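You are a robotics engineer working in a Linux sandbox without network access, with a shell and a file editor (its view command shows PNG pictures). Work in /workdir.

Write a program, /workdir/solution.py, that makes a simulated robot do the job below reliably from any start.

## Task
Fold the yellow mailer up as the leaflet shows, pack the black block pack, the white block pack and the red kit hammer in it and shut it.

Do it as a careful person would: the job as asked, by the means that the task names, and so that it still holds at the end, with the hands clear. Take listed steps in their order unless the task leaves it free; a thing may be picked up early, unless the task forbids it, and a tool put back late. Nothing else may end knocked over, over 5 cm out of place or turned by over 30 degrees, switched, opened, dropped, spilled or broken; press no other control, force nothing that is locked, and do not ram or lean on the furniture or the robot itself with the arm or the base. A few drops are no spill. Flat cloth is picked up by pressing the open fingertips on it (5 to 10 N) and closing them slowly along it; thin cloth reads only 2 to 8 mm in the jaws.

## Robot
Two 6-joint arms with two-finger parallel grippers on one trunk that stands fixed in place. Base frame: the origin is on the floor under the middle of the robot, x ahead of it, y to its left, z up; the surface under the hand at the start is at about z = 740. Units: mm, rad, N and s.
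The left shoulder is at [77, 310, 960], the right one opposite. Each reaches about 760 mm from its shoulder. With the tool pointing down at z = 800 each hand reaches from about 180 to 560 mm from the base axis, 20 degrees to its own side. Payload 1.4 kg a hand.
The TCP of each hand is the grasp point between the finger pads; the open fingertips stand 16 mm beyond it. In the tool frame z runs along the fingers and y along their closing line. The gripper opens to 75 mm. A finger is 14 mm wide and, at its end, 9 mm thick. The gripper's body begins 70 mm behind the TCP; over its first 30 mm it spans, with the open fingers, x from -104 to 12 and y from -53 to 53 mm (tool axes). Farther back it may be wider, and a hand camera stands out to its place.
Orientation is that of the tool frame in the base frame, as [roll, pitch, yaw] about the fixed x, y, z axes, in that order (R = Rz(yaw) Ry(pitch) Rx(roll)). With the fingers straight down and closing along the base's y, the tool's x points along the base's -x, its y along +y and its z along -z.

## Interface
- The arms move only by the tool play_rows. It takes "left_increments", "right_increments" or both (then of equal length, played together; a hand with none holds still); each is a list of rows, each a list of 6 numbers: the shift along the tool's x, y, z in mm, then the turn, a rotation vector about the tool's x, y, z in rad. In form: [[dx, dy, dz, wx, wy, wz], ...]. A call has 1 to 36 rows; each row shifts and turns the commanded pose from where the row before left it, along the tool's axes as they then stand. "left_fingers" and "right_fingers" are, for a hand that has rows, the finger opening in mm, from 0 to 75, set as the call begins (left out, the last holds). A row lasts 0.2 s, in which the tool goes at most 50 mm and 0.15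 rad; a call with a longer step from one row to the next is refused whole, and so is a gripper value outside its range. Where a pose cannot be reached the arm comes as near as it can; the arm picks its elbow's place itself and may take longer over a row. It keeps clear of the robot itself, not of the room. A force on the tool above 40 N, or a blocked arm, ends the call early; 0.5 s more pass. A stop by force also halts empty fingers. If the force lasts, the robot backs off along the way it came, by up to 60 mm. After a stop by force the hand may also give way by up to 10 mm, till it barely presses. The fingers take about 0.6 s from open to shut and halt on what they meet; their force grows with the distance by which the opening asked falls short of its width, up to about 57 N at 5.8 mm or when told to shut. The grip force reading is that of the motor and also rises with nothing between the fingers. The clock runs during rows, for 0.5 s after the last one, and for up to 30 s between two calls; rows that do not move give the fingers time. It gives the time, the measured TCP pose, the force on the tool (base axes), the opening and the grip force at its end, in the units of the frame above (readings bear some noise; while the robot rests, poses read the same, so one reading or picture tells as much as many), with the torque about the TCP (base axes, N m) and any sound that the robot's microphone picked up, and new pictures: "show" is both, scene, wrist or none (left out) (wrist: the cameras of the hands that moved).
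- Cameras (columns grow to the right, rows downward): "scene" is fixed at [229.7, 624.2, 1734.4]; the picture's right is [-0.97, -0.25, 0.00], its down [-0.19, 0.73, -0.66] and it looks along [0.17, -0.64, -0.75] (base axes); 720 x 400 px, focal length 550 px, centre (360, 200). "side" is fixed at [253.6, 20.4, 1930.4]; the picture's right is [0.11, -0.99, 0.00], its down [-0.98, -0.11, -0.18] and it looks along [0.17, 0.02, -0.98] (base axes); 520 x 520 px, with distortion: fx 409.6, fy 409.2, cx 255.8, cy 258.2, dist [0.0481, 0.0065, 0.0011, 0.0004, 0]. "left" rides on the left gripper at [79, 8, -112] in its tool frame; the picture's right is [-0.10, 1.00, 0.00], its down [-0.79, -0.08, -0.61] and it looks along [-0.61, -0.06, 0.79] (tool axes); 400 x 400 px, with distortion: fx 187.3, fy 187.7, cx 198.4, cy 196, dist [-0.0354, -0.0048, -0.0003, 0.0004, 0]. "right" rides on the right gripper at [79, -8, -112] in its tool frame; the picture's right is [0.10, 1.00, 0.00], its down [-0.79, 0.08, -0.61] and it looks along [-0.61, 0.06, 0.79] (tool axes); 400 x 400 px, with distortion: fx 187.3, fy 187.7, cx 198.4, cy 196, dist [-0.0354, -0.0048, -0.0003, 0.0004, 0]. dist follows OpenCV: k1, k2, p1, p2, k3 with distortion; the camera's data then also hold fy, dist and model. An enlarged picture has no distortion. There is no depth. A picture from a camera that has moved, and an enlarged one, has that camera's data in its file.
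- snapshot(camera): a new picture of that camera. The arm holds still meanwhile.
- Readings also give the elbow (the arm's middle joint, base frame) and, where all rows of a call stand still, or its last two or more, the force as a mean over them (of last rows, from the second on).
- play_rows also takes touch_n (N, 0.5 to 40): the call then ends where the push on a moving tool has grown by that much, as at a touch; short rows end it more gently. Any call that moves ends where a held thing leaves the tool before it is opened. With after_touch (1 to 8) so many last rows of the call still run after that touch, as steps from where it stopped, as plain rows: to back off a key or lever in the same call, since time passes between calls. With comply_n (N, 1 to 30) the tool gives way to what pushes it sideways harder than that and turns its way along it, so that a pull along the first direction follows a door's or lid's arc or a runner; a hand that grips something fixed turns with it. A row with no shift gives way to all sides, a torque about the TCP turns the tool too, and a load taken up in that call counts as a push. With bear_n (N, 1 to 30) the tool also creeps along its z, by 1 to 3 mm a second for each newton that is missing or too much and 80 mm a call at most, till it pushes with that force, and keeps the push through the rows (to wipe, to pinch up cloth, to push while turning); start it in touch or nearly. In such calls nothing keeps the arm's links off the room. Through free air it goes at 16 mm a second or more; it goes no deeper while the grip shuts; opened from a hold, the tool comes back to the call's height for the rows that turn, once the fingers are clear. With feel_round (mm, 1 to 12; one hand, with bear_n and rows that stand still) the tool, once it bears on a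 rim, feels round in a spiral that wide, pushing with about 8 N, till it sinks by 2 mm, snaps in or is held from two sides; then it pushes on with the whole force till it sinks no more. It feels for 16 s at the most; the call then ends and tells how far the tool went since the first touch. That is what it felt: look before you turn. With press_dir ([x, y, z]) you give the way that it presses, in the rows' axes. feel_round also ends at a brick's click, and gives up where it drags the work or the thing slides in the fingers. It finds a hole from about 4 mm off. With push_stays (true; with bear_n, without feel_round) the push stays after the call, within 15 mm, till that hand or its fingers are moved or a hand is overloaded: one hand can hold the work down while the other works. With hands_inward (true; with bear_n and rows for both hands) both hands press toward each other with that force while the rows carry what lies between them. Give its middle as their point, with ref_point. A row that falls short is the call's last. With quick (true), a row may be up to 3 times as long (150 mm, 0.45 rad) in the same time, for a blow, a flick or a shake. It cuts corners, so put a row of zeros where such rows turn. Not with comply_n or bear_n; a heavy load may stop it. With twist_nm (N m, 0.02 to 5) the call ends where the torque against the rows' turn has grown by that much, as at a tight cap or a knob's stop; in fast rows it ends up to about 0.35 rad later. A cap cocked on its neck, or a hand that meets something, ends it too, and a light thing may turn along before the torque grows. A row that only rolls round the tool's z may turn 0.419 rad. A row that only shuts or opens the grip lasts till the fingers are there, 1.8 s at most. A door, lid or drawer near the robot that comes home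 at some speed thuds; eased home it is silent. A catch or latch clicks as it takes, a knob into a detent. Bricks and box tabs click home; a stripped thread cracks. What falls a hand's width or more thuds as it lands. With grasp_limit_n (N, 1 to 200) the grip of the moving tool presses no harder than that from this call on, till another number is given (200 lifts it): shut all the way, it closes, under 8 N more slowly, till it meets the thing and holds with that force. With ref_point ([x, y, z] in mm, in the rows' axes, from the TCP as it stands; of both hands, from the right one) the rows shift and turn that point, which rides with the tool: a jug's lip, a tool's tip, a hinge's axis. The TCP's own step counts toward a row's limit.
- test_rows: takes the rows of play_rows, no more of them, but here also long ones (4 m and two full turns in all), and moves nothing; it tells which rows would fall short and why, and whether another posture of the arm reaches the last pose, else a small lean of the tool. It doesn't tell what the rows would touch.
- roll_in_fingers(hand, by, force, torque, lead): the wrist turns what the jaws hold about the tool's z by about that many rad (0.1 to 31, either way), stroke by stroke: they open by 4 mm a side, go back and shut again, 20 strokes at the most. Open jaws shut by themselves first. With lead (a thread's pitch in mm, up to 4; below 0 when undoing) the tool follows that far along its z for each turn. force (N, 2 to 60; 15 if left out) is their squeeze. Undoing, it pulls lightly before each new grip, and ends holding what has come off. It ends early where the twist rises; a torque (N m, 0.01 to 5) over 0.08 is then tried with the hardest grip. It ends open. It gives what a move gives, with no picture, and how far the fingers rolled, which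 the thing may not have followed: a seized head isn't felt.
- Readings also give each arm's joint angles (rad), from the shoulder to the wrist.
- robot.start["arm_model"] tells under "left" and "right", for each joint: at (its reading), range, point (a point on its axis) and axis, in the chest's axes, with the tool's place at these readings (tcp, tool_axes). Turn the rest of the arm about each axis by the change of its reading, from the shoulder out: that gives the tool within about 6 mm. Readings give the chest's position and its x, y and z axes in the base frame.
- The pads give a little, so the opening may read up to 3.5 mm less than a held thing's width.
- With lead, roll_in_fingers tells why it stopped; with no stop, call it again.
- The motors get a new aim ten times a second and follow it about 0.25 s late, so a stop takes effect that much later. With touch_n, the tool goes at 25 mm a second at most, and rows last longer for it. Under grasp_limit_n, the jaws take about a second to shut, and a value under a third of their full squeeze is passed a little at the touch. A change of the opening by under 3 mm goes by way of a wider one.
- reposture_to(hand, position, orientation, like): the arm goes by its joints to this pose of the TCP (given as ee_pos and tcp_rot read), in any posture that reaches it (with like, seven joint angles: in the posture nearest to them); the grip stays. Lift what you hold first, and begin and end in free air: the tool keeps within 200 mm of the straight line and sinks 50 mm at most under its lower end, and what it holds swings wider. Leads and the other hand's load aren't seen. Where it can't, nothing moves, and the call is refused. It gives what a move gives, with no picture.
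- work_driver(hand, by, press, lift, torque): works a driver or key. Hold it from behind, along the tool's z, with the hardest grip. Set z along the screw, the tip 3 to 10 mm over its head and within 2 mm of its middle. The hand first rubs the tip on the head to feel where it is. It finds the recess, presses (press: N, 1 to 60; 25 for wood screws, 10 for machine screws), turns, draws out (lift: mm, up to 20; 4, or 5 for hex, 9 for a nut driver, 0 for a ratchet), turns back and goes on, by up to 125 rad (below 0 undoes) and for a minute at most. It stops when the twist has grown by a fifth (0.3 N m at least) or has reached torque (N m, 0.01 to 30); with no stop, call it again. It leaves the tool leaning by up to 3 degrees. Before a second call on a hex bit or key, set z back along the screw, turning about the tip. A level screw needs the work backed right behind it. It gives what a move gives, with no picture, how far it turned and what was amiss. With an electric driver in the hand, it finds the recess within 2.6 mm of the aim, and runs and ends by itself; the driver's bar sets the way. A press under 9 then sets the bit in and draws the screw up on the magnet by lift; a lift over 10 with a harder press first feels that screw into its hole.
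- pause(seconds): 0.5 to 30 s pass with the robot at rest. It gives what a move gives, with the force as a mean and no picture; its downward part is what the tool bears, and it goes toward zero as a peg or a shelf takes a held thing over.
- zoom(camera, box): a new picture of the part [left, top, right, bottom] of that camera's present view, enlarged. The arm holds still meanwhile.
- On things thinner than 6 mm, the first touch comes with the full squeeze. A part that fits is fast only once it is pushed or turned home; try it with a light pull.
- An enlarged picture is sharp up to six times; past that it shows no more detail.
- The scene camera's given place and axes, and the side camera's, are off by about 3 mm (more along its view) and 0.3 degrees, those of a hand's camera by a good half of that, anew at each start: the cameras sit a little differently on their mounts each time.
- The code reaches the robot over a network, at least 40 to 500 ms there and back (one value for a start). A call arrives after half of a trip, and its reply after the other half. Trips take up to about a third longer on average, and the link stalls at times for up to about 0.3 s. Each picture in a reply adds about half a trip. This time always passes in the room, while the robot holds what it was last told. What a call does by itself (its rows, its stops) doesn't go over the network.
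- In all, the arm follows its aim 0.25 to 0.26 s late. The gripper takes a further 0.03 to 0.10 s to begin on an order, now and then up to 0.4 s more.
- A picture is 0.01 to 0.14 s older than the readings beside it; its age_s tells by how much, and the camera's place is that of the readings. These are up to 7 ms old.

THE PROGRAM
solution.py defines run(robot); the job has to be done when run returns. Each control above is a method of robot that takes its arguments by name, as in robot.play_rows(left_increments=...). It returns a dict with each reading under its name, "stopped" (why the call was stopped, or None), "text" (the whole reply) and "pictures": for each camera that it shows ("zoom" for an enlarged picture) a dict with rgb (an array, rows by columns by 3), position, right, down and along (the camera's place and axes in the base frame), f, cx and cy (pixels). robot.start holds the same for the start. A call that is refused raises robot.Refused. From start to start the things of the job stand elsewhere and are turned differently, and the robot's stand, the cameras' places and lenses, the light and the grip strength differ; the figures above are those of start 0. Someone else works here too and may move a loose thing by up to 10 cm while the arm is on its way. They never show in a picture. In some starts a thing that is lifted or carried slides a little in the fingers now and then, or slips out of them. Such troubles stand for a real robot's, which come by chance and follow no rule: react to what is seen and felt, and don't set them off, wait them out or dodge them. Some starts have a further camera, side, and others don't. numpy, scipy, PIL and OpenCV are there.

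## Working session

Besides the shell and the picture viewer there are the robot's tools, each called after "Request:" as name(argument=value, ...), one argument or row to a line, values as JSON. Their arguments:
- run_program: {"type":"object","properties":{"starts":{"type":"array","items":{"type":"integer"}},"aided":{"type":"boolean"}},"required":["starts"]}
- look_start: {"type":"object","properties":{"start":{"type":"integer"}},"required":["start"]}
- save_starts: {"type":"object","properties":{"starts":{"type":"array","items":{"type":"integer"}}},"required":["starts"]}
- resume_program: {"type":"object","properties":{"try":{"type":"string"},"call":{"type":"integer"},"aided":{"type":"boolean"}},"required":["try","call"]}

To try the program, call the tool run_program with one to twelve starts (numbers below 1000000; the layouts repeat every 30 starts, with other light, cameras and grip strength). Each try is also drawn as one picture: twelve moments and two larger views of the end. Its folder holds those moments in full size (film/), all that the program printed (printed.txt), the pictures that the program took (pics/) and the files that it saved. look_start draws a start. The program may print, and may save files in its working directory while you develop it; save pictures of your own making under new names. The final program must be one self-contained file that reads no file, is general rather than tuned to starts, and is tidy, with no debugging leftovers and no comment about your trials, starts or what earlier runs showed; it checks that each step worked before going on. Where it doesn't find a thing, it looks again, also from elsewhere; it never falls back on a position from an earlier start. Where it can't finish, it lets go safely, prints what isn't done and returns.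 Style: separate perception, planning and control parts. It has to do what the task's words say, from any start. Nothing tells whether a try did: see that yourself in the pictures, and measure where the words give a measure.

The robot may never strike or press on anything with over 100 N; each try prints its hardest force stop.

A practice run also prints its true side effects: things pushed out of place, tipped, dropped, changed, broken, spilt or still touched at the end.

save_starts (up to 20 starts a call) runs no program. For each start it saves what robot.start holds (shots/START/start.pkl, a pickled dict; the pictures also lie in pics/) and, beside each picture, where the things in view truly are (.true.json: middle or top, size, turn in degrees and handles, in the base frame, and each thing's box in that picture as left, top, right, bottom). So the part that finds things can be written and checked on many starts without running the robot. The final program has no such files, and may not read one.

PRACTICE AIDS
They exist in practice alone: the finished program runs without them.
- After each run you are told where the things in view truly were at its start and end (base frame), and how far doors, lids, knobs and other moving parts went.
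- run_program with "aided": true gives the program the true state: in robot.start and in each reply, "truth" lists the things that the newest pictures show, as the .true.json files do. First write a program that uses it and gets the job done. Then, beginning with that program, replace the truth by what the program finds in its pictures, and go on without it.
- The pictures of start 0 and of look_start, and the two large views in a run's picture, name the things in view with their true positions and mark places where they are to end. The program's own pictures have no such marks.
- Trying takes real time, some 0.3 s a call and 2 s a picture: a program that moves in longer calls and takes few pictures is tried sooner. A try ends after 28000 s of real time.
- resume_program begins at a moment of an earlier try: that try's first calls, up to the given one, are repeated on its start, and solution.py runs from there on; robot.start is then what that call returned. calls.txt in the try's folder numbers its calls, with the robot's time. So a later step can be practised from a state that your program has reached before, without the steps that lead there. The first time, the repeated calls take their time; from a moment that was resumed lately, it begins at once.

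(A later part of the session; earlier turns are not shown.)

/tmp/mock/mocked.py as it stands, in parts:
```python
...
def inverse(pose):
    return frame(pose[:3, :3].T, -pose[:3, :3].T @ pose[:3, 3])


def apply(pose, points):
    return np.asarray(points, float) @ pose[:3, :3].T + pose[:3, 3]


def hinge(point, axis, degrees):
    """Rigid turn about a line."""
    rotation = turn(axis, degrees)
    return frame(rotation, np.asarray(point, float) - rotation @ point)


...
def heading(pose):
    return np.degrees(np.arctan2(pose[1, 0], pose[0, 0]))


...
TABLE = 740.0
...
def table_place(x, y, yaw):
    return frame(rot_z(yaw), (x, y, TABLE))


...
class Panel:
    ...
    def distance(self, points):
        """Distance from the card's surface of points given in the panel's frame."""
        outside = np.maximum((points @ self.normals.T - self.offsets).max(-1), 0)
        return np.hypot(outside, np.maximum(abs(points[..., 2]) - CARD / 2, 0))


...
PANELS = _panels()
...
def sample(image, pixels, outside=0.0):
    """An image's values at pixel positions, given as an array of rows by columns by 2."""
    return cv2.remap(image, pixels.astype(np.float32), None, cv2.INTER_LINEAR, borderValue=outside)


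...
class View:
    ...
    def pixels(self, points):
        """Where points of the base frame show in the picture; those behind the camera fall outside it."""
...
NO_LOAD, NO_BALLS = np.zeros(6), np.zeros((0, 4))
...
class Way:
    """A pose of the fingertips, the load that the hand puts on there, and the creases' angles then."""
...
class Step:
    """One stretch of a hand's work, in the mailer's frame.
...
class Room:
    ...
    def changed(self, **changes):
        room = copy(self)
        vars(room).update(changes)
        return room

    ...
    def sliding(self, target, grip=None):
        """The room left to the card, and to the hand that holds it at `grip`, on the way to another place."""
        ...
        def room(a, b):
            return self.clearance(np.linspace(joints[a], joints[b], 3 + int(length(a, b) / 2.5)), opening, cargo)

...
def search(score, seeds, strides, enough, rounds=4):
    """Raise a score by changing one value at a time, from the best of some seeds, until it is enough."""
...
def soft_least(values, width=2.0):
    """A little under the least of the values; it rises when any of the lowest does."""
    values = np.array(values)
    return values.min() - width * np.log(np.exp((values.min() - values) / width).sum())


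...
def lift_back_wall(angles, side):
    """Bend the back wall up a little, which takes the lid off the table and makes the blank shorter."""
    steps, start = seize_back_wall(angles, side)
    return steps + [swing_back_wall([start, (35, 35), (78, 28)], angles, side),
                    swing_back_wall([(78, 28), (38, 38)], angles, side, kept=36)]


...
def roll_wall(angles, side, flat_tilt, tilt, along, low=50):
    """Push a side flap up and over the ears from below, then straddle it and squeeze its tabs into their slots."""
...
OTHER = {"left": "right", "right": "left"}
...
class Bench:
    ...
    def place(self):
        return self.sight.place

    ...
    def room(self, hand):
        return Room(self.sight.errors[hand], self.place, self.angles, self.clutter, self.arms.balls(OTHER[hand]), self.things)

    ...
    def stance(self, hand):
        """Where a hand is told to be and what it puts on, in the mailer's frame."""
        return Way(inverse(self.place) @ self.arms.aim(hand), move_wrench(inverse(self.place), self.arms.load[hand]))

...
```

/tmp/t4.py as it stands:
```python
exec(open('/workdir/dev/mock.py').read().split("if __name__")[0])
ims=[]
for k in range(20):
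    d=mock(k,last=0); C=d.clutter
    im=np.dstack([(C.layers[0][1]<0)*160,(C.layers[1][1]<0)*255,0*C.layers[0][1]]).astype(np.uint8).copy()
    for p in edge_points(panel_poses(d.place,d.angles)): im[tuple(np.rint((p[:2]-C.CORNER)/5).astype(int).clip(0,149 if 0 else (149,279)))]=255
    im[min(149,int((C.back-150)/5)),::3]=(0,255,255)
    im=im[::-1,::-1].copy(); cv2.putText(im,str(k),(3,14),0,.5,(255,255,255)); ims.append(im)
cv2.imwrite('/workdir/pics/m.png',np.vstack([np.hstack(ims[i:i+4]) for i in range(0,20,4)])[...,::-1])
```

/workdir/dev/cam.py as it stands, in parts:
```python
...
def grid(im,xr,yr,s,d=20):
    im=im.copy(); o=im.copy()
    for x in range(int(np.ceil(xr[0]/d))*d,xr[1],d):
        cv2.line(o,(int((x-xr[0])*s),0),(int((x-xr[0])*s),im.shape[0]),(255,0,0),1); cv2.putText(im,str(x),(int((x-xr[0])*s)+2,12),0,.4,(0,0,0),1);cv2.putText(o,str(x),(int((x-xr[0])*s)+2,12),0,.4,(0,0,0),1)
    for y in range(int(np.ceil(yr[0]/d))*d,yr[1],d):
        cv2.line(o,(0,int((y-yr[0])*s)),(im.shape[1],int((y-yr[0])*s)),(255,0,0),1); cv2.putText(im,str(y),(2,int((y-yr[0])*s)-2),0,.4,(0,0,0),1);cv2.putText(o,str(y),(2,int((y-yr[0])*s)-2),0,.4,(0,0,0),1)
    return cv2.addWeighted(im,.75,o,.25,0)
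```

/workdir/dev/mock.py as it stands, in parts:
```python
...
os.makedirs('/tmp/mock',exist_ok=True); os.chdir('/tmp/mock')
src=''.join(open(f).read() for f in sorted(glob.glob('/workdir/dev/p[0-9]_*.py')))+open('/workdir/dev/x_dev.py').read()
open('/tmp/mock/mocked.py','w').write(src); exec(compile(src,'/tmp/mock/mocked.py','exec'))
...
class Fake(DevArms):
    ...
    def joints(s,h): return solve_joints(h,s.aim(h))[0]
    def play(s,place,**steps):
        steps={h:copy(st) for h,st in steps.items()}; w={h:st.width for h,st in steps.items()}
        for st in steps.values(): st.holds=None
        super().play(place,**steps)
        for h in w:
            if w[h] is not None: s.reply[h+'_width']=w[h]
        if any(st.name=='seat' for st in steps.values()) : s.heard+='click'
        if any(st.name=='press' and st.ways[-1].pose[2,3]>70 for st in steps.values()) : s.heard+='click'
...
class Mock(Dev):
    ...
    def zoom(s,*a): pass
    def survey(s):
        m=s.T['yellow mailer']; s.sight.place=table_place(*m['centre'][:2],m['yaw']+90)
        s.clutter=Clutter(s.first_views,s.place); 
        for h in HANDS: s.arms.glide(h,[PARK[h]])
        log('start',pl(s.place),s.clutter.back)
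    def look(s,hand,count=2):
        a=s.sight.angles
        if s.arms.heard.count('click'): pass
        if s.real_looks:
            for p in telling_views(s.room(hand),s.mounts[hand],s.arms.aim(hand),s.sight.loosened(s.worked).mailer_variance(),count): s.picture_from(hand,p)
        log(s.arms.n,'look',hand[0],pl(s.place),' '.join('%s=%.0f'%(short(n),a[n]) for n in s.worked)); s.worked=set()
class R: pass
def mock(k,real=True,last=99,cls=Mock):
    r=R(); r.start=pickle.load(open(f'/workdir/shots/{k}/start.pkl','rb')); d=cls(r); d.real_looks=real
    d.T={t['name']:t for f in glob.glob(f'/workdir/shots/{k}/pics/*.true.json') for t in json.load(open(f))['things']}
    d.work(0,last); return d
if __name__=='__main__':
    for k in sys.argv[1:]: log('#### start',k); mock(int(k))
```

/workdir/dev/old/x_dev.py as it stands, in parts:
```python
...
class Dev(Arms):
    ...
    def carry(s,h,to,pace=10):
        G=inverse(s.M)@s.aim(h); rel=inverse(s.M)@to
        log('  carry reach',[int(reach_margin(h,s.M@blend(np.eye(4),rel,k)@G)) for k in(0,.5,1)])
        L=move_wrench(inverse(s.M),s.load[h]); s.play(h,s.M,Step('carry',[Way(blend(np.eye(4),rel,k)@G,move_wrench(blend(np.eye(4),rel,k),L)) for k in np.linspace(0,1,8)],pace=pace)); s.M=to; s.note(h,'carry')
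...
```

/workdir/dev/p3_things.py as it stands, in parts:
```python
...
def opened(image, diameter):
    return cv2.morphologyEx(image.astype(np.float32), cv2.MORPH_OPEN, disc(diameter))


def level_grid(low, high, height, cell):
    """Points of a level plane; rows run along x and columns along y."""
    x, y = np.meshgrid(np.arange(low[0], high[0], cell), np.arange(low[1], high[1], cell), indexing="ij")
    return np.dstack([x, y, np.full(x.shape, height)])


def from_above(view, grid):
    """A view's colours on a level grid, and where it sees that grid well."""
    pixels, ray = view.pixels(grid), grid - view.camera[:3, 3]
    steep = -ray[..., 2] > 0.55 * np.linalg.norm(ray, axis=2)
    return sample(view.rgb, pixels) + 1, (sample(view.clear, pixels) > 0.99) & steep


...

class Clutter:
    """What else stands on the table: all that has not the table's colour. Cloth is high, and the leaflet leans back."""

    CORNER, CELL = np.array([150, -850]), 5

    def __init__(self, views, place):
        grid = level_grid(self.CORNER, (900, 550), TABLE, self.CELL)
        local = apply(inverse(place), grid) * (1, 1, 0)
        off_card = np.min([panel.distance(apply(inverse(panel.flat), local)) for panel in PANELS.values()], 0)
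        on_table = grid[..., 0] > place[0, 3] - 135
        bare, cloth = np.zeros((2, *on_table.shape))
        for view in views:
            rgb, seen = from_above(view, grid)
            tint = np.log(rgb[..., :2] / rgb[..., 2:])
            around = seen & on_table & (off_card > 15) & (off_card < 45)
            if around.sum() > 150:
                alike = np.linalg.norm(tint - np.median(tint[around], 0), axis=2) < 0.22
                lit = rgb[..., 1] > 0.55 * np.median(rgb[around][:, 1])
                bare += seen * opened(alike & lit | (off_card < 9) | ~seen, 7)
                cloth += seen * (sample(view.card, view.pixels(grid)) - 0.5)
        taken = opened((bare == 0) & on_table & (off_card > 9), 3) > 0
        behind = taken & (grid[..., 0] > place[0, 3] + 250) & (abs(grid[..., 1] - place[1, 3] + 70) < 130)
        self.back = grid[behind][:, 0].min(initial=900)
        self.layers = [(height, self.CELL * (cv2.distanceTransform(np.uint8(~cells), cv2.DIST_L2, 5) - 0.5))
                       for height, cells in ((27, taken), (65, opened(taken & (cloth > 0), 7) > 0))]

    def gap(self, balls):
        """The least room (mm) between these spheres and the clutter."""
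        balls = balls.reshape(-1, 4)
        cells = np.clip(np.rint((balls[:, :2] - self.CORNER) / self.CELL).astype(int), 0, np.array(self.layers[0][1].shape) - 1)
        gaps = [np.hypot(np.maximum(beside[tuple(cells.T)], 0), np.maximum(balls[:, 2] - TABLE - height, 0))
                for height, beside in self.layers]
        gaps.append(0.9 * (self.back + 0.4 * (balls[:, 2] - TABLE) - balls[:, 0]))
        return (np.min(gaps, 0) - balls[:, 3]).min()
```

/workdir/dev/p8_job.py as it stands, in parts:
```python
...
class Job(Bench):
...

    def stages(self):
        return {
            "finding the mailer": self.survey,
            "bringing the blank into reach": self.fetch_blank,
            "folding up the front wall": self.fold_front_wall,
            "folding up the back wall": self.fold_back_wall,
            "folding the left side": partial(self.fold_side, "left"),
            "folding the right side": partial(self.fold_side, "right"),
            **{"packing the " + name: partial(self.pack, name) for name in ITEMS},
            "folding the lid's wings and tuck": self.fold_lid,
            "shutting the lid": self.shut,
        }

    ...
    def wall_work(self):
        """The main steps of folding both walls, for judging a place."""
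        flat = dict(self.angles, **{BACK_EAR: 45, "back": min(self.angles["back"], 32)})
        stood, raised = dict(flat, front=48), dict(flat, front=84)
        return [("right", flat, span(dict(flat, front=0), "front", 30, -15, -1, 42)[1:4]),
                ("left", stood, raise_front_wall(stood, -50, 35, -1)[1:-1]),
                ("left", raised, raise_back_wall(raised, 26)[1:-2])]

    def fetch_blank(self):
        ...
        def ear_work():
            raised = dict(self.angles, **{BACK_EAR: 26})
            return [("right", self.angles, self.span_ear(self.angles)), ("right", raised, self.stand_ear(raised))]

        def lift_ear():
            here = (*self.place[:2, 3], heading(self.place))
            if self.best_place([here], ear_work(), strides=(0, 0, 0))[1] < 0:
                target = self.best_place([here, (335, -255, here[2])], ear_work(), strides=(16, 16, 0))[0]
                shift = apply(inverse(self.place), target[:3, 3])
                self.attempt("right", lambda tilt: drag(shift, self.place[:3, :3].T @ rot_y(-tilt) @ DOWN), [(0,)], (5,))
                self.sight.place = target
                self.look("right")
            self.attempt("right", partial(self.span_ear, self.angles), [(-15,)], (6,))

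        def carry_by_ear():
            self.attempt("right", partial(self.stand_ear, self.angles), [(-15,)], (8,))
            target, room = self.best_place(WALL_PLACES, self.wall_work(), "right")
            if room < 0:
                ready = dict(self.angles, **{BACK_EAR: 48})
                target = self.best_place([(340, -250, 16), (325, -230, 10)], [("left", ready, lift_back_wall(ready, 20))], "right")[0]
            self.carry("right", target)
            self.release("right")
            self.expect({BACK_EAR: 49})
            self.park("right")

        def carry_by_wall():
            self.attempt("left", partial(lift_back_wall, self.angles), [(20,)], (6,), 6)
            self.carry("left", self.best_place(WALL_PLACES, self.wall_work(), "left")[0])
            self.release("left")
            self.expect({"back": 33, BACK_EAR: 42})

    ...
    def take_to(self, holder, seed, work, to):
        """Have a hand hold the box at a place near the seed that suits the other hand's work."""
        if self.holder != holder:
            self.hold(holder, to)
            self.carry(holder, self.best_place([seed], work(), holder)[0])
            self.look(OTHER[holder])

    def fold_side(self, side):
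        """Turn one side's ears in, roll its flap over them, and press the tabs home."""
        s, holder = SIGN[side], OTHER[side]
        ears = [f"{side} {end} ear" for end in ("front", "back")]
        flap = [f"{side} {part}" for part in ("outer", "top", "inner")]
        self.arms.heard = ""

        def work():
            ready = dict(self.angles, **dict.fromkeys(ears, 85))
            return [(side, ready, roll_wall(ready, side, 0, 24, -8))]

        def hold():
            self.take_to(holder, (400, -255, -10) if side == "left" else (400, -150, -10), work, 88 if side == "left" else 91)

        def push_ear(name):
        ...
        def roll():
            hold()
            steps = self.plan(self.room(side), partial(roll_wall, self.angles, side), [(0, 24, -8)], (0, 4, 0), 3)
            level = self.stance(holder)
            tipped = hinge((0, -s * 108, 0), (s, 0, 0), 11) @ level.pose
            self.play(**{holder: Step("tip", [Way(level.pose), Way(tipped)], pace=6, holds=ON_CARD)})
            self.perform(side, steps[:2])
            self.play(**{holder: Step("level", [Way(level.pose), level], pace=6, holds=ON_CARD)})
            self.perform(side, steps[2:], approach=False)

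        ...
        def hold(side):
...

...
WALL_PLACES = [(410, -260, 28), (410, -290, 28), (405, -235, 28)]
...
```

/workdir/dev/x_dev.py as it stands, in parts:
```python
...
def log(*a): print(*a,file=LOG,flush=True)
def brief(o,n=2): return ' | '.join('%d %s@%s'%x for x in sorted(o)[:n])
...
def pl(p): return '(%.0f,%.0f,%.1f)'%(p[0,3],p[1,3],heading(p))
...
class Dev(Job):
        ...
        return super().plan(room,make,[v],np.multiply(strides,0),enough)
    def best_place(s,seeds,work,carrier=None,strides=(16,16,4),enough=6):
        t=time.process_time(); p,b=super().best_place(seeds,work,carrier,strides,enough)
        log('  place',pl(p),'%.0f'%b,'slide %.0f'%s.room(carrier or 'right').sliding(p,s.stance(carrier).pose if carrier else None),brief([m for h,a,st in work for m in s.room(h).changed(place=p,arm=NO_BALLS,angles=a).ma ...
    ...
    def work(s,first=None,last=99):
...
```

View /workdir/pics/m.png

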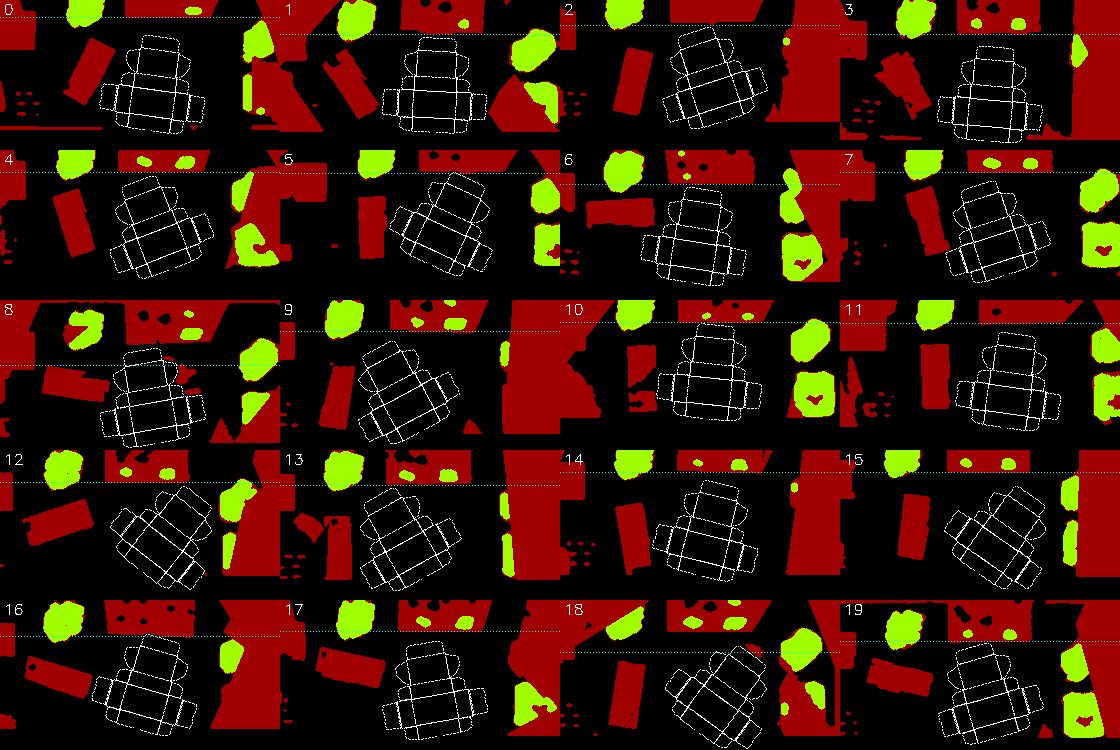

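```bash
cd /workdir/dev; python3 - <<'E'
def sub(f,a,b):
    s=open(f).read(); assert a in s,(f,a); open(f,'w').write(s.replace(a,b,1))
sub('p3_things.py','''        behind = taken & (grid[..., 0] > place[0, 3] + 250) & (abs(grid[..., 1] - place[1, 3] + 70) < 130)
        self.back = grid[behind][:, 0].min(initial=900)''','''        behind = taken & (grid[..., 0] > place[0, 3] + 250) & (abs(grid[..., 1] - place[1, 3] + 70) < 150)
        self.back = grid[behind.sum(1) * self.CELL > 150, 0, 0].min(initial=900)''')
E
export OMP_NUM_THREADS=1; timeout 550 python3 mock.py 0
```

```text
#### start 0
== 0 finding the mailer call 0 t0 cpu0
start (382,-214,-8.0) 810.0
== 1 bringing the blank into reach call 2 t5 cpu0
  place (382,-214,-8.0) -8 slide 18 -7 reach@over | -6 reach@swing 0.1s
  place (335,-255,-8.0) -0 slide 0 6 back@open | 6 left back ear@squeeze 0.6s
9 look r (335,-255,-8.0) 
18 look r (335,-255,-8.0) lbe=28
  place (394,-268,26.0) -2 slide 0 0 the arm's softness@span | 4 left wing@swing 1.4s
  place (324,-250,16.0) -0 slide 0 9 left back ear@squeeze | 10 left back ear@close 0.6s
31 look l (324,-250,16.0) lbe=49
  place (324,-250,16.0) -31 slide 0 -29 the robot@close | -29 the robot@down 0.1s
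  place (389,-115,24.0) -1 slide 0 4 left wing@swing | 4 the arm's softness@span 1.6s
43 look l (389,-115,24.0) B=33
  place (389,-115,24.0) -1 slide 0 4 left wing@swing | 4 the arm's softness@span 0.1s
== 2 folding up the front wall call 43 t110 cpu7
53 look r (389,-115,24.0) F=16
65 look l (389,-115,24.0) F=49
77 look l (389,-115,24.0) F=84
== 3 folding up the back wall call 77 t214 cpu14
100 look l (389,-115,24.0) B=84 L=0 rbe=-22 lbe=-8
== 4 folding the left side call 100 t292 cpu15
  place (352,-271,-2.0) -1 slide 0 4 clutter@over | 5 left front ear@squeeze 1.4s
110 look l (352,-271,-2.0) F=88
118 look l (352,-271,-2.0) lfe=84
126 look l (352,-271,-2.0) lbe=84
   REACH right 127 -2.794256279563527
   REACH right 128 -2.794256279563527
   REACH right 129 -2.794256279563527
   REACH right 130 -2.794256279563527
148 look l (352,-271,-2.0) li=90 lt=90 lo=90
158 look l (352,-271,-2.0) B=87 L=0 lw=0
== 5 folding the right side call 158 t488 cpu25
  place (400,-134,-10.0) 3 slide 12 5 right front ear@squeeze | 6 right front ear@ease 1.3s
170 look r (400,-134,-10.0) 
178 look r (400,-134,-10.0) rfe=84
186 look r (400,-134,-10.0) rbe=84
208 look r (400,-134,-10.0) ri=90 rt=90 ro=90
214 look r (400,-134,-10.0) 
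== 6 packing the black block pack call 214 t659 cpu34
== 7 packing the white block pack call 214 t659 cpu34
== 8 packing the red kit hammer call 214 t659 cpu34
== 9 folding the lid's wings and tuck call 214 t659 cpu34
  plan r [62.  3.] -3 reach@over | -1 tuck@squeeze 0.9s
   REACH right 215 -3.2994072436878
222 look r (400,-134,-10.0) rw=95
  place (400,-90,0.0) 1 slide 30 1 tuck@squeeze | 3 left wing@over 0.5s
234 look l (400,-90,-0.0) 
242 look l (400,-90,-0.0) lw=95
254 look l (400,-90,-0.0) T=50
== 10 shutting the lid call 254 t782 cpu38
260 look l (395,-95,-0.0) 
283 look l (395,-95,-0.0) L=68 T=114
290 look l (395,-95,-0.0) T=90
== end call 290 t874 cpu41
```

```bash
cd /workdir/dev; cat > sub.py <<'E'
def sub(f,a,b):
    f='/workdir/dev/'+f; s=open(f).read(); assert a in s,(f,a); open(f,'w').write(s.replace(a,b,1))
def between(f,a,b,new):
    f='/workdir/dev/'+f; s=open(f).read(); i=s.index(a); j=s.index(b,i) if b else len(s); open(f,'w').write(s[:i]+new+s[j:])
E
python3 - <<'E'
from sub import *
between('p3_things.py','class Clutter:',None,'''class Clutter:
    """What else stands on the table: all that has not the table's colour. Cloth is high, and the leaflet leans back."""

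    CORNER, CELL = np.array([150, -850]), 5

    def __init__(self, views, place):
        grid = level_grid(self.CORNER, (900, 550), TABLE, self.CELL)
        local = apply(inverse(place), grid) * (1, 1, 0)
        off_card = np.min([panel.distance(apply(inverse(panel.flat), local)) for panel in PANELS.values()], 0)
        bare, cloth, shown = np.zeros((3, *off_card.shape))
        for view in views:
            rgb, seen = from_above(view, grid)
            tint = np.log(rgb[..., :2] / rgb[..., 2:])
            around = seen & (grid[..., 0] > place[0, 3] - 100) & (off_card > 15) & (off_card < 45)
            if around.sum() > 150:
                alike = np.linalg.norm(tint - np.median(tint[around], 0), axis=2) < 0.22
                lit = rgb[..., 1] > 0.55 * np.median(rgb[around][:, 1])
                bare += seen * opened(alike & lit | (off_card < 9) | ~seen, 7)
                cloth += seen * (sample(view.card, view.pixels(grid)) - 0.5)
                shown += seen
        taken = (bare <= 0.25 * shown) & (off_card > 9)
        ahead = (off_card > 9) & (abs(grid[..., 1] - place[1, 3]) < 350)
        self.edge = grid[(ahead & ~taken).sum(1) > 0.6 * ahead.sum(1), 0, 0].min(initial=300)
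        taken = opened(taken & (grid[..., 0] > self.edge + 15), 3) > 0
        behind = taken & (grid[..., 0] > place[0, 3] + 250) & (abs(grid[..., 1] - place[1, 3] + 70) < 150)
        self.back = grid[behind.sum(1) * self.CELL > 150, 0, 0].min(initial=900)
        self.layers = [(height, self.CELL * (distance_to(cells) - distance_to(~cells)))
                       for height, cells in ((27, taken), (65, opened(taken & (cloth > 0), 7) > 0))]

    def gap(self, balls):
        """The least room (mm) between these spheres and the clutter."""
        balls = balls.reshape(-1, 4)
        cells = np.clip((balls[:, :2] - self.CORNER) / self.CELL, 0, np.array(self.layers[0][1].shape) - 1)
        gaps = [0.9 * (self.back + 0.4 * (balls[:, 2] - TABLE) - balls[:, 0])]
        for height, distances in self.layers:
            beside, above = sample(distances, cells[None, :, ::-1])[0], balls[:, 2] - TABLE - height
            gaps.append(np.where((beside > 0) & (above > 0), np.hypot(beside, above), np.maximum(beside, above)))
        return (np.min(gaps, 0) - balls[:, 3]).min()
''')
sub('p3_things.py','def level_grid(','''def distance_to(cells):
    return np.clip(cv2.distanceTransform(np.uint8(~cells), cv2.DIST_L2, 5) - 0.5, 0, 999)


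def level_grid(''')
between('p8_job.py','    def best_place(','    def survey(','''    def rooms_at(self, place, work, carrier=None):
        """The room left to the card on its way to a place, and to the hands in their work there."""
        grip = self.stance(carrier).pose if carrier else None
        margins = [margin for hand, angles, steps in work
                   for margin in self.room(hand).changed(place=place, arm=NO_BALLS, angles=angles).margins(steps)]
        return [room for room, *_ in margins] + [self.room(carrier or "right").sliding(place, grip)]

    def best_place(self, seeds, work, carrier=None, strides=(16, 16, 4)):
        """A place near one of the seeds where the card stands free and there is room for the hands' work."""
        def score(*values):
            astray = np.linalg.norm((np.array(seeds) - values) * (1, 0.5, 3), axis=1).min()
            return min(soft_least(self.rooms_at(table_place(*values), work, carrier)), 4) - 0.04 * astray

        return table_place(*search(score, seeds, strides, 4, rounds=3)[0])

''')
sub('p8_job.py','''            here = (*self.place[:2, 3], heading(self.place))
            if self.best_place([here], ear_work(), strides=(0, 0, 0))[1] < 0:
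                target = self.best_place([here, (335, -255, here[2])], ear_work(), strides=(16, 16, 0))[0]''','''            if min(self.rooms_at(self.place, ear_work())[:-1]) < 4:
                yaw = heading(self.place)
                target = self.best_place([(*self.place[:2, 3], yaw), (335, -255, yaw)], ear_work(), strides=(16, 16, 0))''')
sub('p8_job.py','''            target, room = self.best_place(WALL_PLACES, self.wall_work(), "right")
            if room < 0:''','''            target = self.best_place(WALL_PLACES, self.wall_work(), "right")
            if min(self.rooms_at(target, self.wall_work(), "right")) < 0:''')
sub('p8_job.py','lift_back_wall(ready, 20))], "right")[0]','lift_back_wall(ready, 20))], "right")')
sub('p8_job.py','self.wall_work(), "left")[0])','self.wall_work(), "left"))')
sub('p8_job.py','''            here = (*self.place[:2, 3], heading(self.place))
            return self.best_place([here], self.wall_work(), strides=(0, 0, 0))[1] > -3''','''            return min(self.rooms_at(self.place, self.wall_work())[:-1]) > -4''')
sub('p8_job.py','''        if self.holder != holder:
            self.hold(holder, to)
            self.carry(holder, self.best_place([seed], work(), holder)[0])
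            self.look(OTHER[holder])''','''        if self.holder != holder or self.post != seed:
            self.hold(holder, to)
            self.carry(holder, self.best_place([seed], work(), holder))
            self.post = seed
            self.look(OTHER[holder])''')
sub('p8_job.py','''    def stages(self):''','''    post = None

    def stages(self):''')
sub('p8_job.py','''            return [(side, ready, roll_wall(ready, side, 0, 24, -8))]
''','''            tipped = Step("tip", [Way(tipping @ self.stance(holder).pose)], None, 3, touch=("front",))
            return [(side, ready, roll_wall(ready, side, 0, 24, -8)), (holder, ready, [tipped])]
''')
sub('p8_job.py','''        self.arms.heard = ""
''','''        tipping = hinge((0, -s * 108, 0), (s, 0, 0), 11)
        self.arms.heard = ""
''')
sub('p8_job.py','''            tipped = hinge((0, -s * 108, 0), (s, 0, 0), 11) @ level.pose
            self.play(**{holder: Step("tip", [Way(level.pose), Way(tipped)]''','''            self.play(**{holder: Step("tip", [Way(level.pose), Way(tipping @ level.pose)]''')
between('x_dev.py','    def best_place(','    def play(','''    def best_place(s,seeds,work,carrier=None,strides=(16,16,4)):
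        t=time.process_time(); p=super().best_place(seeds,work,carrier,strides); r=s.rooms_at(p,work,carrier)
        log('  place',pl(p),'slide %.0f'%r[-1],brief([m for h,a,st in work for m in s.room(h).changed(place=p,arm=NO_BALLS,angles=a).margins(st)]) if min(r[:-1])<4 else '','%.1fs'%(time.process_time()-t)); return p
''')
sub('mock.py',"log('start',pl(s.place),s.clutter.back)","log('start',pl(s.place),s.clutter.edge,s.clutter.back)")
sub('mock.py',"        log(s.arms.n,'look'","        if s.real_looks: log(s.arms.n,'look'")
sub('mock.py',"log('#### start',k); mock(int(k))","log('#### start',k); mock(int(k),len(sys.argv)<3,int(os.environ.get('LAST',99)))")
E
export OMP_NUM_THREADS=1; python3 /tmp/t4.py | grep start | tr '\n' ' '; (LAST=5 python3 mock.py 0 1 2 3 4 5 6 7 8 9 > /tmp/a.txt & LAST=5 python3 mock.py 10 11 12 13 14 15 16 17 18 19 > /tmp/b.txt; wait); cat /tmp/a.txt /tmp/b.txt | grep -v '^==\|^####' | cut -c1-130
```

```text
start (382,-214,-8.0) 260.0 810.0 start (374,-225,-3.0) 210.0 735.0 start (423,-228,18.0) 260.0 790.0 start (330,-202,-5.0) 225.0 730.0 start (431,-262,21.0) 260.0 790.0 start (451,-257,-25.0) 260.0 790.0 start (372,-120,-9.0) 210.0 730.0 start (404,-243,18.0) 245.0 785.0 start (317,-217,10.0) 170.0 685.0 start (363,-97,28.0) 205.0 740.0 start (441,-199,-6.0) 260.0 785.0 start (396,-294,-8.0) 260.0 780.0 start (404,-240,-38.0) 210.0 735.0 start (380,-107,29.0) 215.0 730.0 start (405,-179,-14.0) 270.0 790.0 start (398,-217,-35.0) 265.0 785.0 start (385,-174,-16.0) 205.0 720.0 start (353,-228,10.0) 205.0 740.0 start (353,-218,-36.0) 215.0 740.0 start (343,-207,16.0) 165.0 690.0 start (382,-214,-8.0) 260.0 810.0
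  place (335,-255,-8.0) slide 33  0.7s
  place (402,-268,27.0) slide 17 0 the arm's softness@span | 3 reach@span 1.7s
  plan r [52. 22.] 1 reach@over | 2 the robot@over 0.7s
32 TROUBLE the right hand finds no free way
Trouble: the right hand finds no free way
  plan r [52. 22.] 1 reach@over | 2 the robot@over 0.9s
33 TROUBLE the right hand finds no free way
Trouble: the right hand finds no free way
  plan r [52. 22.] 1 reach@over | 2 the robot@over 0.9s
33 TROUBLE the right hand finds no free way
Trouble: the right hand finds no free way
  plan r [52. 22.] 1 reach@over | 2 the robot@over 1.2s
33 TROUBLE the right hand finds no free way
Trouble: the right hand finds no free way
FAILED Unfinished() 
start (374,-225,-3.0) 210.0 735.0
  place (394,-260,28.0) slide 3 0 the arm's softness@span | 4 left wing@swing 1.3s
  plan r [66. 25.] 0 reach@over | 0 the robot@over 1.1s
27 TROUBLE the right hand finds no free way
Trouble: the right hand finds no free way
  plan r [66. 25.] 0 reach@over | 0 the robot@over 1.0s
28 TROUBLE the right hand finds no free way
Trouble: the right hand finds no free way
  plan r [66. 25.] 0 reach@over | 0 the robot@over 1.4s
28 TROUBLE the right hand finds no free way
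Trouble: the right hand finds no free way
  plan r [66. 25.] 0 reach@over | 0 the robot@over 1.3s
28 TROUBLE the right hand finds no free way
Trouble: the right hand finds no free way
FAILED Unfinished() 
start (423,-228,18.0) 260.0 790.0
  place (405,-235,28.0) slide 19 0 the arm's softness@span | 2 reach@span 1.3s
  place (404,-231,-10.0) slide 9 3 clutter@over | 5 left front ear@squeeze 1.8s
  plan l [ 0. 28. -8.] -61 the other arm@away | -60 the other arm@again 0.7s
88 TROUBLE the left hand has no room for 'away' because of the other arm
Trouble: the left hand has no room for 'away' because of the other arm
  place (404,-231,-10.0) slide 9 3 clutter@over | 5 left front ear@squeeze 1.7s
  plan l [ 0. 30. -8.] 3 clutter@over | 5 left front ear@squeeze 0.5s
  place (400,-150,-10.0) slide 22 3 clutter@over | 3 left top@tip 0.9s
  plan r [ 0 24 -8] 3 clutter@over | 5 right front ear@squeeze 0.6s
start (330,-202,-5.0) 225.0 730.0
  place (397,-243,28.0) slide 4 0 the arm's softness@span | 4 left wing@swing 1.6s
  plan r [68. 22.] 2 reach@over | 4 reach@swing 0.9s
  plan l [27.] 1 clutter@swing | 2 left wing@swing 0.5s
  place (400,-247,-13.0) slide 10  2.0s
  plan l [114.  43.  85. 114.  70.  90.] 0 left back ear@over | 5 left back ear@push 2.2s
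  plan l [ 0. 28. -8.] -61 the other arm@away | -59 the other arm@again 1.0s
88 TROUBLE the left hand has no room for 'away' because of the other arm
Trouble: the left hand has no room for 'away' because of the other arm
  place (400,-247,-13.0) slide 10  2.2s
  place (400,-150,-10.0) slide 22 3 left top@tip | 5 right front ear@squeeze 1.0s
start (431,-262,21.0) 260.0 790.0
  place (405,-235,28.0) slide 21 0 the arm's softness@span | 2 reach@span 1.0s
  plan l [26.] 3 clutter@swing | 5 left wing@swing 0.3s
  place (388,-251,-14.0) slide 23 3 clutter@over | 5 left front ear@squeeze 1.5s
  plan l [110.  46.  78. 116.  69.  90.] 1 left back ear@over | 5 left back ear@push 2.2s
  plan l [ 0. 28. -8.] -62 the other arm@away | -60 the other arm@again 0.8s
88 TROUBLE the left hand has no room for 'away' because of the other arm
Trouble: the left hand has no room for 'away' because of the other arm
  place (388,-251,-14.0) slide 31 3 clutter@over | 5 left front ear@squeeze 2.0s
  plan l [ 0. 30. -8.] 3 clutter@over | 5 left front ear@squeeze 0.7s
  place (400,-122,-11.0) slide 52 3 left top@tip | 5 right front ear@squeeze 2.8s
start (451,-257,-25.0) 260.0 790.0
  place (335,-259,-25.0) slide 19  0.6s
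  place (394,-284,28.0) slide 21 0 the arm's softness@span | 3 clutter@swing 2.4s
  plan r [59. 27.] -2 reach@over | -2 the robot@over 1.2s
32 TROUBLE the right hand finds no free way
Trouble: the right hand finds no free way
  plan r [59. 27.] -2 reach@over | -2 the robot@over 1.1s
33 TROUBLE the right hand finds no free way
Trouble: the right hand finds no free way
  plan r [59. 27.] -2 reach@over | -2 the robot@over 1.1s
33 TROUBLE the right hand finds no free way
Trouble: the right hand finds no free way
  plan r [59. 27.] -2 reach@over | -2 the robot@over 1.2s
33 TROUBLE the right hand finds no free way
Trouble: the right hand finds no free way
FAILED Unfinished() 
start (372,-120,-9.0) 210.0 730.0
  place (335,-255,-9.0) slide 20  0.8s
  place (381,-219,19.0) slide 10 2 the arm's softness@span | 4 left wing@swing 2.0s
  plan r [98. 26.] -2 the robot@over | 2 right front ear@squeeze 1.0s
32 TROUBLE the right hand finds no free way
Trouble: the right hand finds no free way
  plan r [98. 26.] -2 the robot@over | 2 right front ear@squeeze 0.8s
33 TROUBLE the right hand finds no free way
Trouble: the right hand finds no free way
  plan r [98. 26.] -2 the robot@over | 2 right front ear@squeeze 0.9s
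33 TROUBLE the right hand finds no free way
Trouble: the right hand finds no free way
  plan r [98. 26.] -2 the robot@over | 2 right front ear@squeeze 1.1s
33 TROUBLE the right hand finds no free way
Trouble: the right hand finds no free way
FAILED Unfinished() 
start (404,-243,18.0) 245.0 785.0
  place (402,-256,26.0) slide 16 0 the arm's softness@span | 3 reach@span 1.2s
  plan r [56. 19.] 3 reach@over | 3 the robot@over 1.2s
  plan l [27.] 0 clutter@swing | 2 left wing@swing 0.5s
  place (404,-255,-19.0) slide -7 -6 clutter@over | -1 reach@roll 2.9s
  plan l [116.  50.  30. 156.  15.  80.] -35 the other arm@back | -35 the other arm@push 2.6s
82 TROUBLE the left hand has no room for 'back' because of the other arm
Trouble: the left hand has no room for 'back' because of the other arm
  place (400,-259,-18.0) slide -2 -6 clutter@over | -1 reach@roll 2.9s
  plan l [140.  34.  50. 176.  17.  80.] -10 reach@push | -10 reach@back 2.6s
93 TROUBLE the left hand has no room for 'push' because of reach
Trouble: the left hand has no room for 'push' because of reach
  place (400,-259,-18.0) slide 1 -6 clutter@over | -1 reach@roll 2.6s
  plan l [140.  34.  50. 176.  17.  80.] -10 reach@push | -10 reach@back 2.0s
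103 TROUBLE the left hand has no room for 'push' because of reach
Trouble: the left hand has no room for 'push' because of reach
  place (400,-259,-18.0) slide 1 -6 clutter@over | -1 reach@roll 2.5s
  plan l [140.  34.  50. 176.  17.  80.] -10 reach@push | -10 reach@back 2.1s
113 TROUBLE the left hand has no room for 'push' because of reach
Trouble: the left hand has no room for 'push' because of reach
FAILED Unfinished() 
start (317,-217,10.0) 170.0 685.0
  place (369,-243,28.0) slide -22 -16 the robot@close | -16 the robot@down 1.7s
  place (317,-218,10.0) slide 7  1.0s
  place (418,-256,27.0) slide -20 0 clutter@span | 0 reach@span 1.4s
  plan l [27.] 1 clutter@swing | 2 left wing@swing 0.7s
  place (400,-271,-10.0) slide -21 -17 clutter@over | -7 reach@roll 1.5s
  plan l [108.  48.  75. 116.  69.  90.] 2 left back ear@over | 5 left back ear@push 3.0s
  plan l [ 0. 12. -8.] -51 the other arm@squeeze | -51 the other arm@roll 1.1s
99 TROUBLE the left hand has no room for 'squeeze' because of the other arm
Trouble: the left hand has no room for 'squeeze' because of the other arm
  place (400,-255,-10.0) slide -12 -17 clutter@over | -1 clutter@under 0.8s
  plan l [ 0 24 -8] -17 clutter@over | -1 clutter@under 0.5s
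110 TROUBLE the left hand has no room for 'over' because of clutter
Trouble: the left hand has no room for 'over' because of clutter
  place (400,-255,-10.0) slide -12 -17 clutter@over | -1 clutter@under 1.1s
  plan l [ 0 24 -8] -17 clutter@over | -1 clutter@under 0.6s
120 TROUBLE the left hand has no room for 'over' because of clutter
Trouble: the left hand has no room for 'over' because of clutter
  place (400,-255,-10.0) slide -12 -17 clutter@over | -1 clutter@under 0.9s
  plan l [ 0 24 -8] -17 clutter@over | -1 clutter@under 0.5s
130 TROUBLE the left hand has no room for 'over' because of clutter
Trouble: the left hand has no room for 'over' because of clutter
FAILED Unfinished() 
start (363,-97,28.0) 205.0 740.0
  plan r [-6.] -32 the other arm@over | -28 reach@over 0.4s
9 TROUBLE the right hand has no room for 'over' because of the other arm
Trouble: the right hand has no room for 'over' because of the other arm
  plan r [-6.] -32 the other arm@over | -28 reach@over 0.4s
10 TROUBLE the right hand has no room for 'over' because of the other arm
Trouble: the right hand has no room for 'over' because of the other arm
  plan r [-6.] -32 the other arm@over | -28 reach@over 0.4s
10 TROUBLE the right hand has no room for 'over' because of the other arm
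Trouble: the right hand has no room for 'over' because of the other arm
  plan r [-6.] -32 the other arm@over | -28 reach@over 0.4s
10 TROUBLE the right hand has no room for 'over' because of the other arm
Trouble: the right hand has no room for 'over' because of the other arm
FAILED Unfinished() 
start (441,-199,-6.0) 260.0 785.0
  place (335,-255,-6.0) slide 13  0.5s
  place (402,-268,28.0) slide 25 0 the arm's softness@span | 3 reach@span 1.4s
  plan r [52. 25.] 0 reach@over | 2 the robot@over 1.0s
32 TROUBLE the right hand finds no free way
Trouble: the right hand finds no free way
  plan r [52. 25.] 0 reach@over | 2 the robot@over 1.2s
33 TROUBLE the right hand finds no free way
Trouble: the right hand finds no free way
  plan r [52. 25.] 0 reach@over | 2 the robot@over 1.0s
33 TROUBLE the right hand finds no free way
Trouble: the right hand finds no free way
  plan r [52. 25.] 0 reach@over | 2 the robot@over 0.9s
33 TROUBLE the right hand finds no free way
Trouble: the right hand finds no free way
FAILED Unfinished() 
start (396,-294,-8.0) 260.0 780.0
  place (394,-292,28.0) slide 25 0 the arm's softness@span | 3 clutter@swing 1.3s
  plan r [55. 28.] -4 the robot@over | -3 reach@over 1.1s
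27 TROUBLE the right hand has no room for 'over' because of the robot
Trouble: the right hand has no room for 'over' because of the robot
  plan r [55. 28.] -4 the robot@over | -3 reach@over 1.0s
28 TROUBLE the right hand has no room for 'over' because of the robot
Trouble: the right hand has no room for 'over' because of the robot
  plan r [55. 28.] -4 the robot@over | -3 reach@over 1.2s
28 TROUBLE the right hand has no room for 'over' because of the robot
Trouble: the right hand has no room for 'over' because of the robot
  plan r [55. 28.] -4 the robot@over | -3 reach@over 1.3s
28 TROUBLE the right hand has no room for 'over' because of the robot
Trouble: the right hand has no room for 'over' because of the robot
FAILED Unfinished() 
start (404,-240,-38.0) 210.0 735.0
  place (319,-255,-38.0) slide -14 2 reach@over | 3 reach@swing 0.9s
  place (405,-235,28.0) slide -16 0 the arm's softness@span | 2 reach@span 1.1s
  place (329,-246,10.0) slide -7  0.9s
  place (405,-235,28.0) slide 28 0 the arm's softness@span | 2 reach@span 1.4s
  place (400,-247,-10.0) slide 15  1.6s
  plan l [106.  45.  80. 116.  69.  90.] 3 left back ear@over | 5 left back ear@push 3.2s
  plan l [ 0. 28. -8.] -60 the other arm@away | -59 the other arm@again 1.1s
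104 TROUBLE the left hand has no room for 'away' because of the other arm
Trouble: the left hand has no room for 'away' because of the other arm
  place (400,-247,-10.0) slide 15  1.8s
  place (400,-70,-10.0) slide 34 3 left top@tip | 5 right front ear@squeeze 4.1s
start (380,-107,29.0) 215.0 730.0
  plan r [-7.] -22 the other arm@over | -21 reach@over 0.5s
9 TROUBLE the right hand has no room for 'over' because of the other arm
Trouble: the right hand has no room for 'over' because of the other arm
  plan r [-7.] -22 the other arm@over | -21 reach@over 0.5s
10 TROUBLE the right hand has no room for 'over' because of the other arm
Trouble: the right hand has no room for 'over' because of the other arm
  plan r [-7.] -22 the other arm@over | -21 reach@over 0.5s
10 TROUBLE the right hand has no room for 'over' because of the other arm
Trouble: the right hand has no room for 'over' because of the other arm
  plan r [-7.] -22 the other arm@over | -21 reach@over 0.4s
10 TROUBLE the right hand has no room for 'over' because of the other arm
Trouble: the right hand has no room for 'over' because of the other arm
FAILED Unfinished() 
start (405,-179,-14.0) 270.0 790.0
  place (335,-255,-14.0) slide 33  0.7s
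  place (401,-243,26.0) slide 24 0 the arm's softness@span | 4 reach@span 1.6s
  place (400,-247,-10.0) slide 19 3 clutter@over | 5 left front ear@squeeze 2.2s
  plan l [106.  45.  80. 116.  69.  90.] 3 left back ear@over | 5 left back ear@push 2.4s
  plan l [ 0. 24. -8.] -61 the other arm@roll | -60 the other arm@squeeze 0.9s
93 TROUBLE the left hand has no room for 'roll' because of the other arm
Trouble: the left hand has no room for 'roll' because of the other arm
  place (400,-247,-10.0) slide 26 3 clutter@over | 5 left front ear@squeeze 2.0s
  plan l [ 0. 32. -8.] 3 clutter@over | 5 left front ear@squeeze 0.7s
  place (400,-150,-10.0) slide 53 3 left top@tip | 5 right front ear@squeeze 0.8s
start (398,-217,-35.0) 265.0 785.0
  place (327,-287,-35.0) slide 20  0.8s
  place (405,-235,28.0) slide 21 0 the arm's softness@span | 2 reach@span 1.0s
  place (400,-247,-10.0) slide 22 3 clutter@over | 5 left front ear@squeeze 2.0s
  plan l [106.  45.  80. 116.  69.  90.] 3 left back ear@over | 5 left back ear@push 3.6s
  plan l [ 0. 28. -8.] -60 the other arm@away | -59 the other arm@again 0.6s
93 TROUBLE the left hand has no room for 'away' because of the other arm
Trouble: the left hand has no room for 'away' because of the other arm
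  place (400,-247,-10.0) slide 26 3 clutter@over | 5 left front ear@squeeze 1.3s
  plan l [ 0. 32. -8.] 3 clutter@over | 5 left front ear@squeeze 0.6s
  place (400,-70,-10.0) slide 55 3 left top@tip | 5 right front ear@squeeze 3.1s
start (385,-174,-16.0) 205.0 720.0
  place (331,-239,-16.0) slide 7  1.0s
  place (389,-215,26.0) slide 3 1 the arm's softness@span | 4 left wing@swing 2.0s
  place (400,-247,-10.0) slide 21 3 clutter@over | 5 left front ear@squeeze 2.7s
  plan l [106.  45.  80. 116.  69.  90.] 3 left back ear@over | 5 left back ear@push 3.1s
  plan l [ 0. 11. -8.] -32 the other arm@roll | -32 reach@away 0.9s
93 TROUBLE the left hand has no room for 'roll' because of the other arm
Trouble: the left hand has no room for 'roll' because of the other arm
  place (400,-247,-10.0) slide 26 3 clutter@over | 5 left front ear@squeeze 1.9s
  plan l [ 0. 32. -8.] 3 clutter@over | 5 left front ear@squeeze 0.6s
  place (400,-150,-10.0) slide 47 3 left top@tip | 5 right front ear@squeeze 1.0s
start (353,-228,10.0) 205.0 740.0
  place (394,-252,24.0) slide 13 0 the arm's softness@span | 4 left wing@swing 1.9s
  plan r [75. 19.] 2 reach@over | 2 the robot@over 1.0s
27 TROUBLE the right hand finds no free way
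Trouble: the right hand finds no free way
  plan r [75. 19.] 2 reach@over | 2 the robot@over 0.8s
28 TROUBLE the right hand finds no free way
Trouble: the right hand finds no free way
  plan r [75. 19.] 2 reach@over | 2 the robot@over 0.8s
28 TROUBLE the right hand finds no free way
Trouble: the right hand finds no free way
  plan r [75. 19.] 2 reach@over | 2 the robot@over 0.9s
28 TROUBLE the right hand finds no free way
Trouble: the right hand finds no free way
FAILED Unfinished() 
start (353,-218,-36.0) 215.0 740.0
  place (311,-271,-36.0) slide 8  1.1s
  place (389,-207,25.0) slide 3 1 the arm's softness@span | 4 left wing@swing 2.7s
  place (392,-251,-10.0) slide 19  1.3s
  plan l [ 96.  58. 158. 134.  48.  90.] -4 left front ear@push | -4 left wing@back 2.4s
87 TROUBLE the left hand has no room for 'push' because of left front ear
Trouble: the left hand has no room for 'push' because of left front ear
  place (392,-251,-10.0) slide 25  1.5s
  plan l [ 96.  58. 158. 134.  48.  90.] -4 left front ear@push | -4 left wing@back 1.7s
98 TROUBLE the left hand has no room for 'push' because of left front ear
Trouble: the left hand has no room for 'push' because of left front ear
  place (392,-251,-10.0) slide 25  1.7s
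  plan l [ 96.  58. 158. 134.  48.  90.] -4 left front ear@push | -4 left wing@back 2.3s
108 TROUBLE the left hand has no room for 'push' because of left front ear
Trouble: the left hand has no room for 'push' because of left front ear
  place (392,-251,-10.0) slide 25  1.7s
  plan l [ 96.  58. 158. 134.  48.  90.] -4 left front ear@push | -4 left wing@back 2.6s
118 TROUBLE the left hand has no room for 'push' because of left front ear
Trouble: the left hand has no room for 'push' because of left front ear
FAILED Unfinished() 
start (343,-207,16.0) 165.0 690.0
  place (369,-251,24.0) slide -9 -7 the robot@close | -7 the robot@down 1.4s
  place (340,-250,16.0) slide 8  0.0s
  place (405,-235,28.0) slide 29 0 the arm's softness@span | 2 reach@span 0.9s
  place (400,-247,-10.0) slide 20 3 clutter@over | 5 left front ear@squeeze 1.9s
  plan l [106.  45.  80. 116.  69.  90.] 3 left back ear@over | 5 left back ear@push 2.7s
  plan l [ 0. 28. -8.] -60 the other arm@away | -59 the other arm@again 0.8s
99 TROUBLE the left hand has no room for 'away' because of the other arm
Trouble: the left hand has no room for 'away' because of the other arm
  place (400,-247,-10.0) slide 20 3 clutter@over | 5 left front ear@squeeze 2.6s
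  plan l [ 0. 32. -8.] 3 clutter@over | 5 left front ear@squeeze 0.8s
  place (424,-110,-7.0) slide 32 3 left top@tip | 5 right front ear@squeeze 2.9s
```

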